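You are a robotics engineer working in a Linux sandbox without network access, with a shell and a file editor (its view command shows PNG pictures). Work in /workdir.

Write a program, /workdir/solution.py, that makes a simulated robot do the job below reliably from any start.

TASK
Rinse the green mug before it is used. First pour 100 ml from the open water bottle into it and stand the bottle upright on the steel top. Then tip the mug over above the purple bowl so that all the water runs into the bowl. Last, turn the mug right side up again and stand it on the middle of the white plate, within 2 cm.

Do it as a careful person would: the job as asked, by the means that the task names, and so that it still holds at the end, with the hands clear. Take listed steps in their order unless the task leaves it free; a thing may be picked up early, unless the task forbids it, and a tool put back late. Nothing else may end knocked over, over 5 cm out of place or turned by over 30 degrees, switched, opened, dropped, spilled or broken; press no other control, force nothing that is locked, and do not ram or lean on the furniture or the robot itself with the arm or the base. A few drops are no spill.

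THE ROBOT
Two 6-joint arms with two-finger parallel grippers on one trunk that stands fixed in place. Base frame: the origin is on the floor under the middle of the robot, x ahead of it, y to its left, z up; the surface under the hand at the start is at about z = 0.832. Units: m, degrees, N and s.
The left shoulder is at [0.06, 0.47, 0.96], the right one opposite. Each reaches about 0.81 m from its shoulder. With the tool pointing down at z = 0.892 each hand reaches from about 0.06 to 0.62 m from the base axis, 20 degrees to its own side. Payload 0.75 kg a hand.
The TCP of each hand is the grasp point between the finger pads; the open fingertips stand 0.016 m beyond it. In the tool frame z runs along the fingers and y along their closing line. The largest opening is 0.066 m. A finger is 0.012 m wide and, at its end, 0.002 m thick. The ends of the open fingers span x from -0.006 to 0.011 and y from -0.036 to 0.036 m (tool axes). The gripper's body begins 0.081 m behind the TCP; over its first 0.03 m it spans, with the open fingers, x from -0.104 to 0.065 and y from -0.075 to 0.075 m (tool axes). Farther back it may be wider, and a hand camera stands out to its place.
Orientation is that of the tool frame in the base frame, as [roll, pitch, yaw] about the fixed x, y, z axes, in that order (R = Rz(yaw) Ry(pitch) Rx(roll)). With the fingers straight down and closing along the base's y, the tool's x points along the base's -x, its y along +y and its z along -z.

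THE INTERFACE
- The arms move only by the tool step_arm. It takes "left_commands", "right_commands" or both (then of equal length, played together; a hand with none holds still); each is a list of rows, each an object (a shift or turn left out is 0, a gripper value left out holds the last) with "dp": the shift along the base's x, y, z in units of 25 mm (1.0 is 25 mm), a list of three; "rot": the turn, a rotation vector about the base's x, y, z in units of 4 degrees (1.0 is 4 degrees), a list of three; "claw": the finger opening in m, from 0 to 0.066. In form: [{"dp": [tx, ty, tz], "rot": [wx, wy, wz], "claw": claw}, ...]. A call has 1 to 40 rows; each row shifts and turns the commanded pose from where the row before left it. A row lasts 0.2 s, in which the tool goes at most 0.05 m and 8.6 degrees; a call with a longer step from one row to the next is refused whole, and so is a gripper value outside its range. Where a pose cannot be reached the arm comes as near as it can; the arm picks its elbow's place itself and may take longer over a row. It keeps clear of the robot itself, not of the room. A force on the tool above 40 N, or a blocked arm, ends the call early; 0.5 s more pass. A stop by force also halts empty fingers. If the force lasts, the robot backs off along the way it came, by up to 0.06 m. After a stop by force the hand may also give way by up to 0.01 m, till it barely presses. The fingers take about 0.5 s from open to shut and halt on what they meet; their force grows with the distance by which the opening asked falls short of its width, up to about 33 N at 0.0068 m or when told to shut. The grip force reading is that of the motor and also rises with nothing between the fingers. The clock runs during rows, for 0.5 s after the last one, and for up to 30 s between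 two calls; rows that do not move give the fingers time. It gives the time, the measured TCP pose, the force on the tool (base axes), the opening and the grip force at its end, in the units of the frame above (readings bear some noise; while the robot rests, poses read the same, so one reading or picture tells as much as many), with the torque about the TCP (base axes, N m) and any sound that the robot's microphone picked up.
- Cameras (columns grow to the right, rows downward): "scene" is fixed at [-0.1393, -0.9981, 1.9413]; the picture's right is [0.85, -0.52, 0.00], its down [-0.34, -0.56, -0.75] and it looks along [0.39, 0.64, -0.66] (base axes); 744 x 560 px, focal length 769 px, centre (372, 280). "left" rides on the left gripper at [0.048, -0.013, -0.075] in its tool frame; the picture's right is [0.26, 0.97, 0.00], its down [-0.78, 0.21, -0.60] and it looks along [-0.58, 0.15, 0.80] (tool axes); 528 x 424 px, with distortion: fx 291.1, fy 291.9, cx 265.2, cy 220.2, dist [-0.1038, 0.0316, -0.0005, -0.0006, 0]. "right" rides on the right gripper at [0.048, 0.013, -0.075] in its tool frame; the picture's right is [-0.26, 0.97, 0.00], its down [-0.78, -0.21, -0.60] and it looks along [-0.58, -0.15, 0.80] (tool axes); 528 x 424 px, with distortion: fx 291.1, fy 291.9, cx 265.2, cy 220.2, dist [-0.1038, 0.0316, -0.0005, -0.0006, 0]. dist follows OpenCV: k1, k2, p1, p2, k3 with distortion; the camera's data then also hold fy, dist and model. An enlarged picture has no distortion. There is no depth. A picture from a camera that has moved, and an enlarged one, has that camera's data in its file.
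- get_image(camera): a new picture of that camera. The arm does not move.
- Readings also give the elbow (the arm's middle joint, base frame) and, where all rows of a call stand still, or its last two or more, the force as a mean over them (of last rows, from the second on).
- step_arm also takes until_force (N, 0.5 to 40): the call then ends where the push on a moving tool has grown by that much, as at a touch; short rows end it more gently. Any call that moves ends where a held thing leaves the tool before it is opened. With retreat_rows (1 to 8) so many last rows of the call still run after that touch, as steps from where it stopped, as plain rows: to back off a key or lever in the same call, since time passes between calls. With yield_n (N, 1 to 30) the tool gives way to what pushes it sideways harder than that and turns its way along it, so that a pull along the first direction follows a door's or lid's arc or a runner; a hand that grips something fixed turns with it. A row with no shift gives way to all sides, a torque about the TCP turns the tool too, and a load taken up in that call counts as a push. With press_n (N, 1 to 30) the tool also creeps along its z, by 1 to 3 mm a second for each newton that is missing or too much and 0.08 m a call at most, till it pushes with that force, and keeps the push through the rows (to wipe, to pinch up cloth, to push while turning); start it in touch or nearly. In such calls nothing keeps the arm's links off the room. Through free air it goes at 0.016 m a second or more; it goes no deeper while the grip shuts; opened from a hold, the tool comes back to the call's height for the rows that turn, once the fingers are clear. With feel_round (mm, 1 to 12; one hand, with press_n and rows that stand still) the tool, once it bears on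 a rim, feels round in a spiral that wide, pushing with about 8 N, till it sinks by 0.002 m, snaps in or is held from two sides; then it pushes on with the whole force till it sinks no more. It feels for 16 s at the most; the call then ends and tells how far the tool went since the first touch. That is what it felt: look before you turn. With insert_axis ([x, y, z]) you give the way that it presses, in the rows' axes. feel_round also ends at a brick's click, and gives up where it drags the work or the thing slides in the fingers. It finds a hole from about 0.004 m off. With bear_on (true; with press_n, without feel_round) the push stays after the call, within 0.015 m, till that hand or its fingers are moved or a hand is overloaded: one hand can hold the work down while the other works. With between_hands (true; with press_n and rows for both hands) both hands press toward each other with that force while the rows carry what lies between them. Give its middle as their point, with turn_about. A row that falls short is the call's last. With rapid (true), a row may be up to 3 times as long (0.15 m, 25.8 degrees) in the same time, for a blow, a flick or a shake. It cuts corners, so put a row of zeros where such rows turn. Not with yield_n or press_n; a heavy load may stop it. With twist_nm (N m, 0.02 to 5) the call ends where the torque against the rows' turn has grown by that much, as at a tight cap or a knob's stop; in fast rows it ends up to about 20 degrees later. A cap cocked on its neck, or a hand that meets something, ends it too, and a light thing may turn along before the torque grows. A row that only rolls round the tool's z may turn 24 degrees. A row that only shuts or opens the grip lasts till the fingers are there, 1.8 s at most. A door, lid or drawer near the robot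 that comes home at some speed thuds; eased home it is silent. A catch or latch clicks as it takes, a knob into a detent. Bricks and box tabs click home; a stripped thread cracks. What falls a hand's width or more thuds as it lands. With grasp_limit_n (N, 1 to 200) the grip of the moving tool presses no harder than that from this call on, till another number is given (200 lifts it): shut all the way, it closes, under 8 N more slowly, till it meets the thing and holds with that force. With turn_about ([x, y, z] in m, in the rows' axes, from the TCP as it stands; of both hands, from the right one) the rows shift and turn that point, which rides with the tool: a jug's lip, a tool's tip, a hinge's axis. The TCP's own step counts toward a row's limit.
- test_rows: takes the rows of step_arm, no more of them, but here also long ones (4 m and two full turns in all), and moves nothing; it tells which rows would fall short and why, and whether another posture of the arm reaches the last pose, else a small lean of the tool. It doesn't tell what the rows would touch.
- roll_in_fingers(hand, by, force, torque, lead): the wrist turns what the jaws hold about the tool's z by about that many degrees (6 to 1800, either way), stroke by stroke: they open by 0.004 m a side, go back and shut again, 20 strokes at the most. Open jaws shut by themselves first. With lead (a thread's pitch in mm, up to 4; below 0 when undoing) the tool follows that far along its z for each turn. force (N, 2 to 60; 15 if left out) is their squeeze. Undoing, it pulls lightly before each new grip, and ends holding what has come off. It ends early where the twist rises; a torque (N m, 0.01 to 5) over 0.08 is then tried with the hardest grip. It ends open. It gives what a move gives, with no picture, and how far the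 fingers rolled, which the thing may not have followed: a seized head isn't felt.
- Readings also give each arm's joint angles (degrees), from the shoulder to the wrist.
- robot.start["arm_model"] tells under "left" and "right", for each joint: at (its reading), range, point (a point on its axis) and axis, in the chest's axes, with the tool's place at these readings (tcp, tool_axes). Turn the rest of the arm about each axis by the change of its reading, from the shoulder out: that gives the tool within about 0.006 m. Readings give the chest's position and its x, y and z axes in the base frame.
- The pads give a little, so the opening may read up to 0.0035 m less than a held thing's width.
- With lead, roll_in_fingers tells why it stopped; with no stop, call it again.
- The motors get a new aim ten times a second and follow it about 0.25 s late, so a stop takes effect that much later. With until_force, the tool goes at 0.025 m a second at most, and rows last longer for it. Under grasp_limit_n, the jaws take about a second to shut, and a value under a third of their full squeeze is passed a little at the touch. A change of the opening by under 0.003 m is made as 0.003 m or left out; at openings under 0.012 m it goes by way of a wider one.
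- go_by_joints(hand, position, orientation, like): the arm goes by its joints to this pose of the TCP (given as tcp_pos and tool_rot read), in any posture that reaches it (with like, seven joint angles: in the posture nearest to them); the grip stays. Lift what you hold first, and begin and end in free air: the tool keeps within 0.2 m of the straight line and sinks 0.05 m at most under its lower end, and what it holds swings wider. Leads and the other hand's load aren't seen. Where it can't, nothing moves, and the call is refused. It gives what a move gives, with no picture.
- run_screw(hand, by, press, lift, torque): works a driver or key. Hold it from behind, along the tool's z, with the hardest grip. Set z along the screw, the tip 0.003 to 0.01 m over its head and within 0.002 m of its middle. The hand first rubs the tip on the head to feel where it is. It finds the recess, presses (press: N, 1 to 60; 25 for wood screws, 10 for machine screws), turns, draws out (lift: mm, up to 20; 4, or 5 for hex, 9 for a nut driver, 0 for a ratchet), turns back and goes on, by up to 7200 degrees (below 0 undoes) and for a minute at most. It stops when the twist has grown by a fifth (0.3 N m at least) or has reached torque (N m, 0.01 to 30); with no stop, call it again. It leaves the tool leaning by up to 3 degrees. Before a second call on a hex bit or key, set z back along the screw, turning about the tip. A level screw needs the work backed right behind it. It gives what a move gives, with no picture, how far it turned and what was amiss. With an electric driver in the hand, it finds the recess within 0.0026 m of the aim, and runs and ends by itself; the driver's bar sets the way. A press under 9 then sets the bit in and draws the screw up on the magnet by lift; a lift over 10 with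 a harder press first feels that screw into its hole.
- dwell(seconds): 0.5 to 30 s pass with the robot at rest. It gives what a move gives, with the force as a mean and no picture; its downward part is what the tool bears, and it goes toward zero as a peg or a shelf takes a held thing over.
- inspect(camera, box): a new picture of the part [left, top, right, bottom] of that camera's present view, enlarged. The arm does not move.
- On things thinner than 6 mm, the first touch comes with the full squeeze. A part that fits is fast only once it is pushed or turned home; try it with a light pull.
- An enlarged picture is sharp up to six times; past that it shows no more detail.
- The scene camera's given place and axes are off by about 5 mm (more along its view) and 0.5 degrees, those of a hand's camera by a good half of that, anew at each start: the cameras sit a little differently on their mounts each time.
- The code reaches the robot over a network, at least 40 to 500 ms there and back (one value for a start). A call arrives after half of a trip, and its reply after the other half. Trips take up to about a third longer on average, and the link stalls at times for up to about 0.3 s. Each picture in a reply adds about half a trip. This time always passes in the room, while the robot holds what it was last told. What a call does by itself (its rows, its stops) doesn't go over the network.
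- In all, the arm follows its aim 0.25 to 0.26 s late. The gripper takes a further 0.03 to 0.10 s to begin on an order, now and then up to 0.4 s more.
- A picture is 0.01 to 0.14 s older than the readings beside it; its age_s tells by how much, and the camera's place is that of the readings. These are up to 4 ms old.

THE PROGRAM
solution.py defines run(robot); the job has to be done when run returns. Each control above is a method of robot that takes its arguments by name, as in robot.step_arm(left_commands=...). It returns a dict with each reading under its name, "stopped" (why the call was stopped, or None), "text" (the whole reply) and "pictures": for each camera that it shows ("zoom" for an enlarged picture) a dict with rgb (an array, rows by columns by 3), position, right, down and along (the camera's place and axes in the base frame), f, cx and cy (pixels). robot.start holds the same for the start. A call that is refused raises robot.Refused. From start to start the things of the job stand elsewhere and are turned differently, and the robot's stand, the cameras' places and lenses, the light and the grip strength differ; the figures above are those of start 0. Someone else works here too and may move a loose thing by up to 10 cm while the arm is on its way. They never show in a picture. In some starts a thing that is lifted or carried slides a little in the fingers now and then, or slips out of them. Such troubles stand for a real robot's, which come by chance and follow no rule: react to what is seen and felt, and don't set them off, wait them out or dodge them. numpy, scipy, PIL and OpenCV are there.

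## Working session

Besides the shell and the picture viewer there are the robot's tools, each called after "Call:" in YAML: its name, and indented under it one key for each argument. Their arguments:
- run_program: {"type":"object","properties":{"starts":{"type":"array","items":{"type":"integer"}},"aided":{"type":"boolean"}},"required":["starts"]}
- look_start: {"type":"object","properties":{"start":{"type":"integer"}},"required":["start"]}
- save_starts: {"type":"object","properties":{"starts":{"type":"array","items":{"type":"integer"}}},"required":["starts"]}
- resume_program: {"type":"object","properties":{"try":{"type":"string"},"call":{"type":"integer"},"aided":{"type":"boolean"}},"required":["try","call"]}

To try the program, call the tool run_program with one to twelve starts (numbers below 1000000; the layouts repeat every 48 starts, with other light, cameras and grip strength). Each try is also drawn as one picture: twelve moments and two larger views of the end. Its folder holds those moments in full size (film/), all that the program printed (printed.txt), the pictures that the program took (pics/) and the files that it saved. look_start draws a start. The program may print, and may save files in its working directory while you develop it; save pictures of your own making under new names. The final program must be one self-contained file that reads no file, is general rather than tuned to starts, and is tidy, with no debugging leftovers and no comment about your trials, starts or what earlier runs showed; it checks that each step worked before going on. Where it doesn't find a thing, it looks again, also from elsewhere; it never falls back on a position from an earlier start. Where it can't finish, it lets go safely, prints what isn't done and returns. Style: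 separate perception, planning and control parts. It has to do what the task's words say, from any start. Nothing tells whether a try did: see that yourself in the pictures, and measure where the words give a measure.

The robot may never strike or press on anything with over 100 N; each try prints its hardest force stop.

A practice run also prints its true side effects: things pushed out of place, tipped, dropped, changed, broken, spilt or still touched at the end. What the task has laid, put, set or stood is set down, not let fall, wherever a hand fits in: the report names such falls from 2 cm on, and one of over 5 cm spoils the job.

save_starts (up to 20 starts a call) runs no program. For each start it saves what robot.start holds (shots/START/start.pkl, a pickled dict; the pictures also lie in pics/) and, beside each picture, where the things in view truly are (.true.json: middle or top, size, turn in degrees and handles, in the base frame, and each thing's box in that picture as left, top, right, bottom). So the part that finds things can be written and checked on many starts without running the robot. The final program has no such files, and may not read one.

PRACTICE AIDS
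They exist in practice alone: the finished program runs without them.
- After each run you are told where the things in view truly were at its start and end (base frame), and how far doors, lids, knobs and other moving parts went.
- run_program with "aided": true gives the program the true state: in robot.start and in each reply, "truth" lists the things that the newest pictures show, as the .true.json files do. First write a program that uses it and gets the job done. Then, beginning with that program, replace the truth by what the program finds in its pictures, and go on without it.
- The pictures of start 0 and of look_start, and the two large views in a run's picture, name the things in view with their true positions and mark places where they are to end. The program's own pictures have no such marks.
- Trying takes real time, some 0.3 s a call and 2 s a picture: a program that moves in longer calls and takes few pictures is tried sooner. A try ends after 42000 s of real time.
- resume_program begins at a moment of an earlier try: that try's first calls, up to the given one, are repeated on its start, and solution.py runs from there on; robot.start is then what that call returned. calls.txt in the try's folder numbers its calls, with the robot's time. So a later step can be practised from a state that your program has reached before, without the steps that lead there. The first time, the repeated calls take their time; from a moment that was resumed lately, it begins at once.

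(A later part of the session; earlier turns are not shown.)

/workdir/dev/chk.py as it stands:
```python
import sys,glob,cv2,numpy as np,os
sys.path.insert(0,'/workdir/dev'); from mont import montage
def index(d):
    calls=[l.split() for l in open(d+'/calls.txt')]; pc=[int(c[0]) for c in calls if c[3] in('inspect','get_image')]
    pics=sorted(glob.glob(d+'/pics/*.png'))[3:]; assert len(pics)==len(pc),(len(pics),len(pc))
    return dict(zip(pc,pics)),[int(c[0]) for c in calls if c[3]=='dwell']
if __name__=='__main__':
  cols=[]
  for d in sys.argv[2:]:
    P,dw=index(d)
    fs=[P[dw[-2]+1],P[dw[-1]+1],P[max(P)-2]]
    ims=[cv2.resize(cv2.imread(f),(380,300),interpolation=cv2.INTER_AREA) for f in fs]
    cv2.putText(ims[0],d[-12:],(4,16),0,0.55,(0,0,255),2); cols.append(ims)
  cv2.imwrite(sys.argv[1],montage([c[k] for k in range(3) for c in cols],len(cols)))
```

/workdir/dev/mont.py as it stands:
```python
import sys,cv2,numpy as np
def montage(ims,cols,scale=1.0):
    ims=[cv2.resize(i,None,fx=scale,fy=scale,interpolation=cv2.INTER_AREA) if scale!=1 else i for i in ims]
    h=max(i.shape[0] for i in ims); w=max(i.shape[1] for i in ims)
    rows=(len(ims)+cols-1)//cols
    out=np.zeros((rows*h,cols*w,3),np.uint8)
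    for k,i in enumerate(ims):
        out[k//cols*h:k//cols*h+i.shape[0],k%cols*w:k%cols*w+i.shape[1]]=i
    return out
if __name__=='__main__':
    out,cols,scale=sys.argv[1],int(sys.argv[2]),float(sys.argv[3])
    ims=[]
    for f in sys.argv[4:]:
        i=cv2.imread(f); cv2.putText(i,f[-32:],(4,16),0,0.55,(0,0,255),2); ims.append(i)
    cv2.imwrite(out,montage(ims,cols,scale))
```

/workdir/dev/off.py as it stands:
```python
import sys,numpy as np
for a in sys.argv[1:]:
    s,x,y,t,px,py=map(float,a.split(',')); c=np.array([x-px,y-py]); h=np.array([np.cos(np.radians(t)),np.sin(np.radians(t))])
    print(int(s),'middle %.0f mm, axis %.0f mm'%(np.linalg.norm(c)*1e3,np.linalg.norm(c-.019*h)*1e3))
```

View /tmp/m137.png

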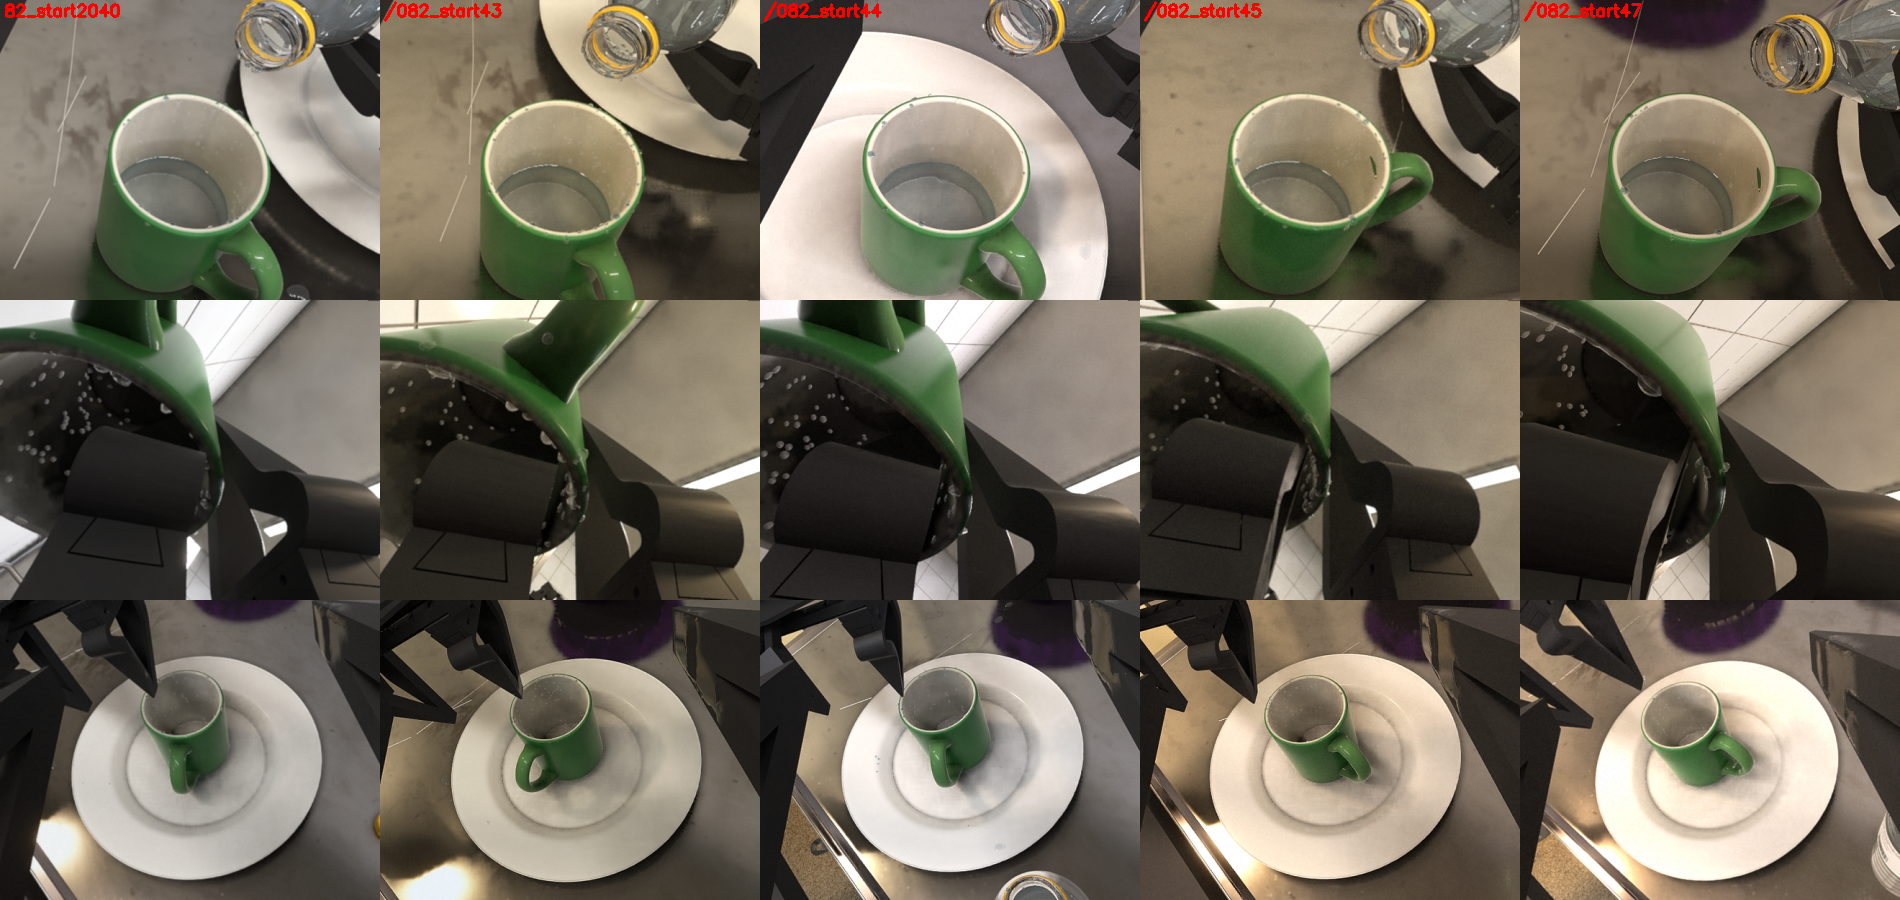

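Call:
run_program:
  starts: [2016,2028,2043,2044,2048]

```text
start 2016: the program ran to its end; ended at 324 s after 306 calls; force stops 0; side effects: none; picture: runs/083_start2016/film.png
truly, at the start (base frame, m): sparkling water bottle middle [0.446, -0.427, 0.938], turned -71.0 degrees; mug middle [0.251, 0.098, 0.879], turned -90.0 degrees; steel draining top top [0.54, -0.06, 0.832], turned -90.0 degrees; purple mixing bowl middle [0.662, 0.16, 0.879], turned 158.0 degrees; dinner plate middle [0.37, -0.137, 0.844], turned -90.0 degrees; lid middle [0.48, -0.3, 0.838], turned -90.0 degrees
truly, at the end (base frame, m): sparkling water bottle middle [0.443, -0.418, 0.938], turned -53.0 degrees; mug middle [0.364, -0.144, 0.886], turned -109.0 degrees; steel draining top top [0.54, -0.06, 0.832], turned -90.0 degrees; purple mixing bowl middle [0.662, 0.16, 0.879], turned 158.0 degrees; dinner plate middle [0.37, -0.137, 0.844], turned -90.0 degrees; lid middle [0.48, -0.3, 0.838], turned -90.0 degrees
truly, parts that move: tap spout turns from 0 (shut) to -50 (open) degrees: 0 at the start, 0 to 0 on the way, 0 at the end
The mug holds 97 ml.
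Trouble while trying to stand the mug on the plate: the mug stands 18 mm off the plate's middle
The job is done.

start 2028: the program ran to its end; ended at 427 s after 371 calls; force stops 0; side effects: none; picture: runs/083_start2028/film.png
truly, at the start (base frame, m): sparkling water bottle middle [0.288, -0.21, 0.938], turned 21.0 degrees; mug middle [0.343, 0.417, 0.879], turned -90.0 degrees; steel draining top top [0.54, 0.09, 0.832], turned -90.0 degrees; purple mixing bowl middle [0.736, 0.342, 0.879], turned 66.0 degrees; dinner plate middle [0.37, 0.133, 0.844], turned -90.0 degrees; tap spout middle [0.733, -0.569, 1.132], turned to 0.0 degrees (shut 0.0, open -50.0)
truly, at the end (base frame, m): sparkling water bottle middle [0.287, -0.21, 0.938], turned 24.0 degrees; mug middle [0.367, 0.121, 0.886], turned -107.0 degrees; steel draining top top [0.54, 0.09, 0.832], turned -90.0 degrees; purple mixing bowl middle [0.736, 0.342, 0.879], turned 66.0 degrees; dinner plate middle [0.37, 0.133, 0.844], turned -90.0 degrees; tap spout middle [0.733, -0.569, 1.132], turned to 0.0 degrees (shut 0.0, open -50.0)
truly, parts that move: tap spout turns from 0 (shut) to -50 (open) degrees: 0 at the start, 0 to 0 on the way, 0 at the end
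The mug holds 100 ml.
Trouble while trying to stand the mug on the plate: the mug stands 17 mm off the plate's middle
The job is done.

start 2043: the program ran to its end; ended at 322 s after 321 calls; force stops 0; side effects: none; picture: runs/083_start2043/film.png
truly, at the start (base frame, m): sparkling water bottle middle [0.333, -0.277, 0.938], turned 40.0 degrees; mug middle [0.345, 0.276, 0.879], turned -90.0 degrees; steel draining top top [0.59, -0.06, 0.832], turned -90.0 degrees; purple mixing bowl middle [0.725, 0.17, 0.879], turned -26.0 degrees; dinner plate middle [0.406, 0.001, 0.844], turned -90.0 degrees; lid middle [0.53, -0.3, 0.838], turned -90.0 degrees
truly, at the end (base frame, m): sparkling water bottle middle [0.336, -0.274, 0.938], turned 39.0 degrees; mug middle [0.402, -0.003, 0.886], turned -137.0 degrees; steel draining top top [0.59, -0.06, 0.832], turned -90.0 degrees; purple mixing bowl middle [0.725, 0.17, 0.879], turned -26.0 degrees; dinner plate middle [0.406, 0.001, 0.844], turned -90.0 degrees
The mug holds 102 ml.
The job is done.

start 2044: the program ran to its end; ended at 394 s after 307 calls; force stops 0; side effects: none; picture: runs/083_start2044/film.png
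truly, at the start (base frame, m): sparkling water bottle middle [0.361, -0.284, 0.938], turned -175.0 degrees; mug middle [0.277, 0.322, 0.879], turned -90.0 degrees; steel draining top top [0.54, -0.01, 0.832], turned -90.0 degrees; purple mixing bowl middle [0.648, 0.245, 0.879], turned -81.0 degrees; dinner plate middle [0.321, 0.078, 0.844], turned -1.0 degrees; lid middle [0.48, -0.25, 0.838], turned -90.0 degrees
truly, at the end (base frame, m): sparkling water bottle middle [0.356, -0.284, 0.938], turned -169.0 degrees; mug middle [0.313, 0.077, 0.886], turned -170.0 degrees; steel draining top top [0.54, -0.01, 0.832], turned -90.0 degrees; purple mixing bowl middle [0.648, 0.245, 0.879], turned -81.0 degrees; dinner plate middle [0.321, 0.078, 0.844], turned -1.0 degrees
The mug holds 106 ml.
The job is done.

start 2048: the program ran to its end; ended at 419 s after 361 calls; force stops 0; side effects: none; picture: runs/083_start2048/film.png
truly, at the start (base frame, m): sparkling water bottle middle [0.344, -0.11, 0.938], turned -90.0 degrees; mug middle [0.353, 0.395, 0.879], turned -90.0 degrees; steel draining top top [0.54, 0.09, 0.832], turned -90.0 degrees; purple mixing bowl middle [0.776, 0.33, 0.879], turned 110.0 degrees; dinner plate middle [0.447, 0.07, 0.844], turned -90.0 degrees; tap spout middle [0.733, -0.569, 1.132], turned to 0.0 degrees (shut 0.0, open -50.0)
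truly, at the end (base frame, m): sparkling water bottle middle [0.348, -0.109, 0.938], turned -89.0 degrees; mug middle [0.438, 0.066, 0.886], turned -155.0 degrees; steel draining top top [0.54, 0.09, 0.832], turned -90.0 degrees; purple mixing bowl middle [0.776, 0.33, 0.879], turned 110.0 degrees; dinner plate middle [0.447, 0.07, 0.844], turned -90.0 degrees; tap spout middle [0.733, -0.569, 1.132], turned to 0.0 degrees (shut 0.0, open -50.0)
truly, parts that move: tap spout turns from 0 (shut) to -50 (open) degrees: 0 at the start, 0 to 0 on the way, 0 at the end
Trouble while trying to pour 100 ml into the mug: the mug and the plate do not show together
The mug holds 103 ml.
The job is done.
```

```bash
cd /workdir; cmp solution.py runs/083_start2048/solution.py && cmp solution.py runs/082_start43/solution.py && echo same; python3 dev/off.py 2016,.364,-.144,-109,.37,-.137 2028,.367,.121,-107,.37,.133 2043,.402,-.003,-137,.406,.001 2044,.313,.077,-170,.321,.078 2048,.438,.066,-155,.447,.07; python3 dev/chk.py /tmp/m138.png runs/083_start*; python3 dev/mont.py /tmp/m139.png 5 0.5 $(for d in runs/082_start* runs/083_start*; do ls $d/film/* | tail -1; done); grep -n -i 'start [0-9]\|trial\b.*run\|debug\|earlier run' solution.py
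```

```text
same
2016 middle 9 mm, axis 11 mm
2028 middle 12 mm, axis 7 mm
2043 middle 6 mm, axis 13 mm
2044 middle 8 mm, axis 11 mm
2048 middle 10 mm, axis 9 mm
```

View /tmp/m138.png

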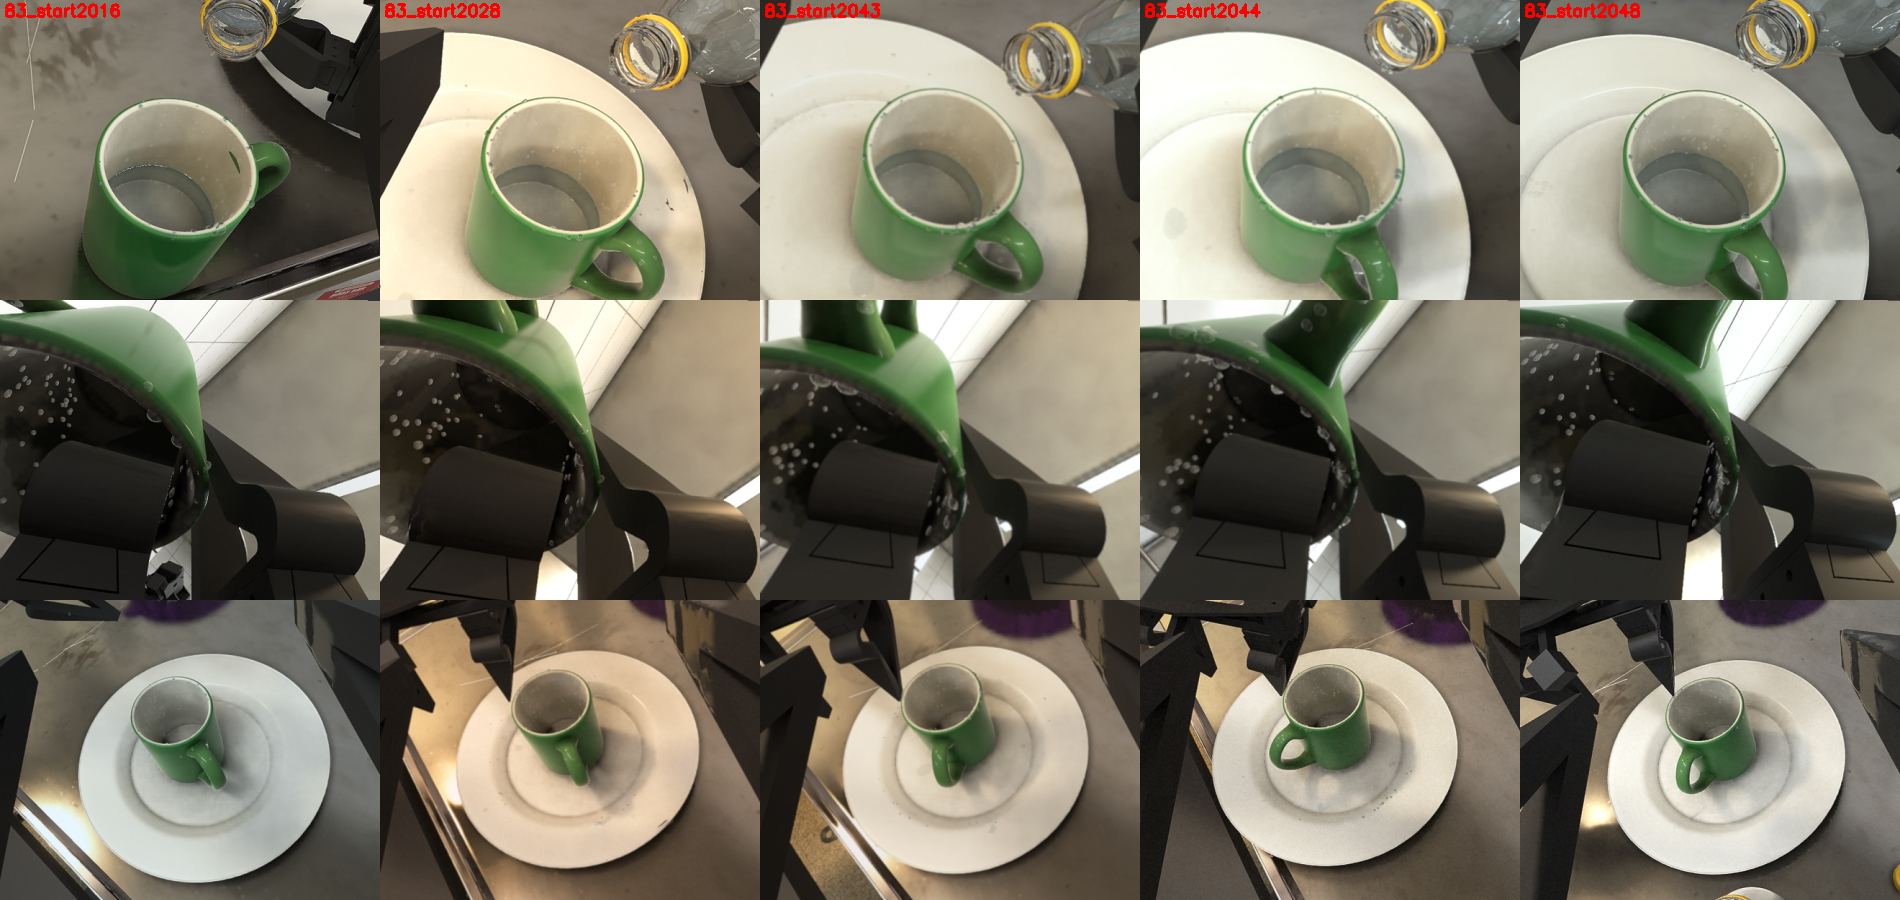

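View /tmp/m139.png

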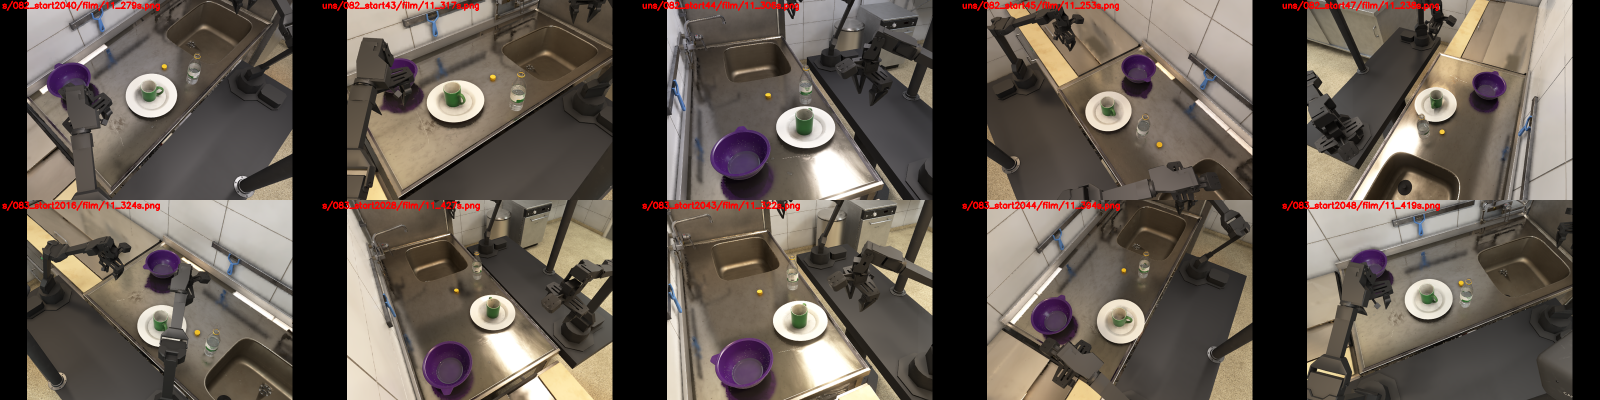

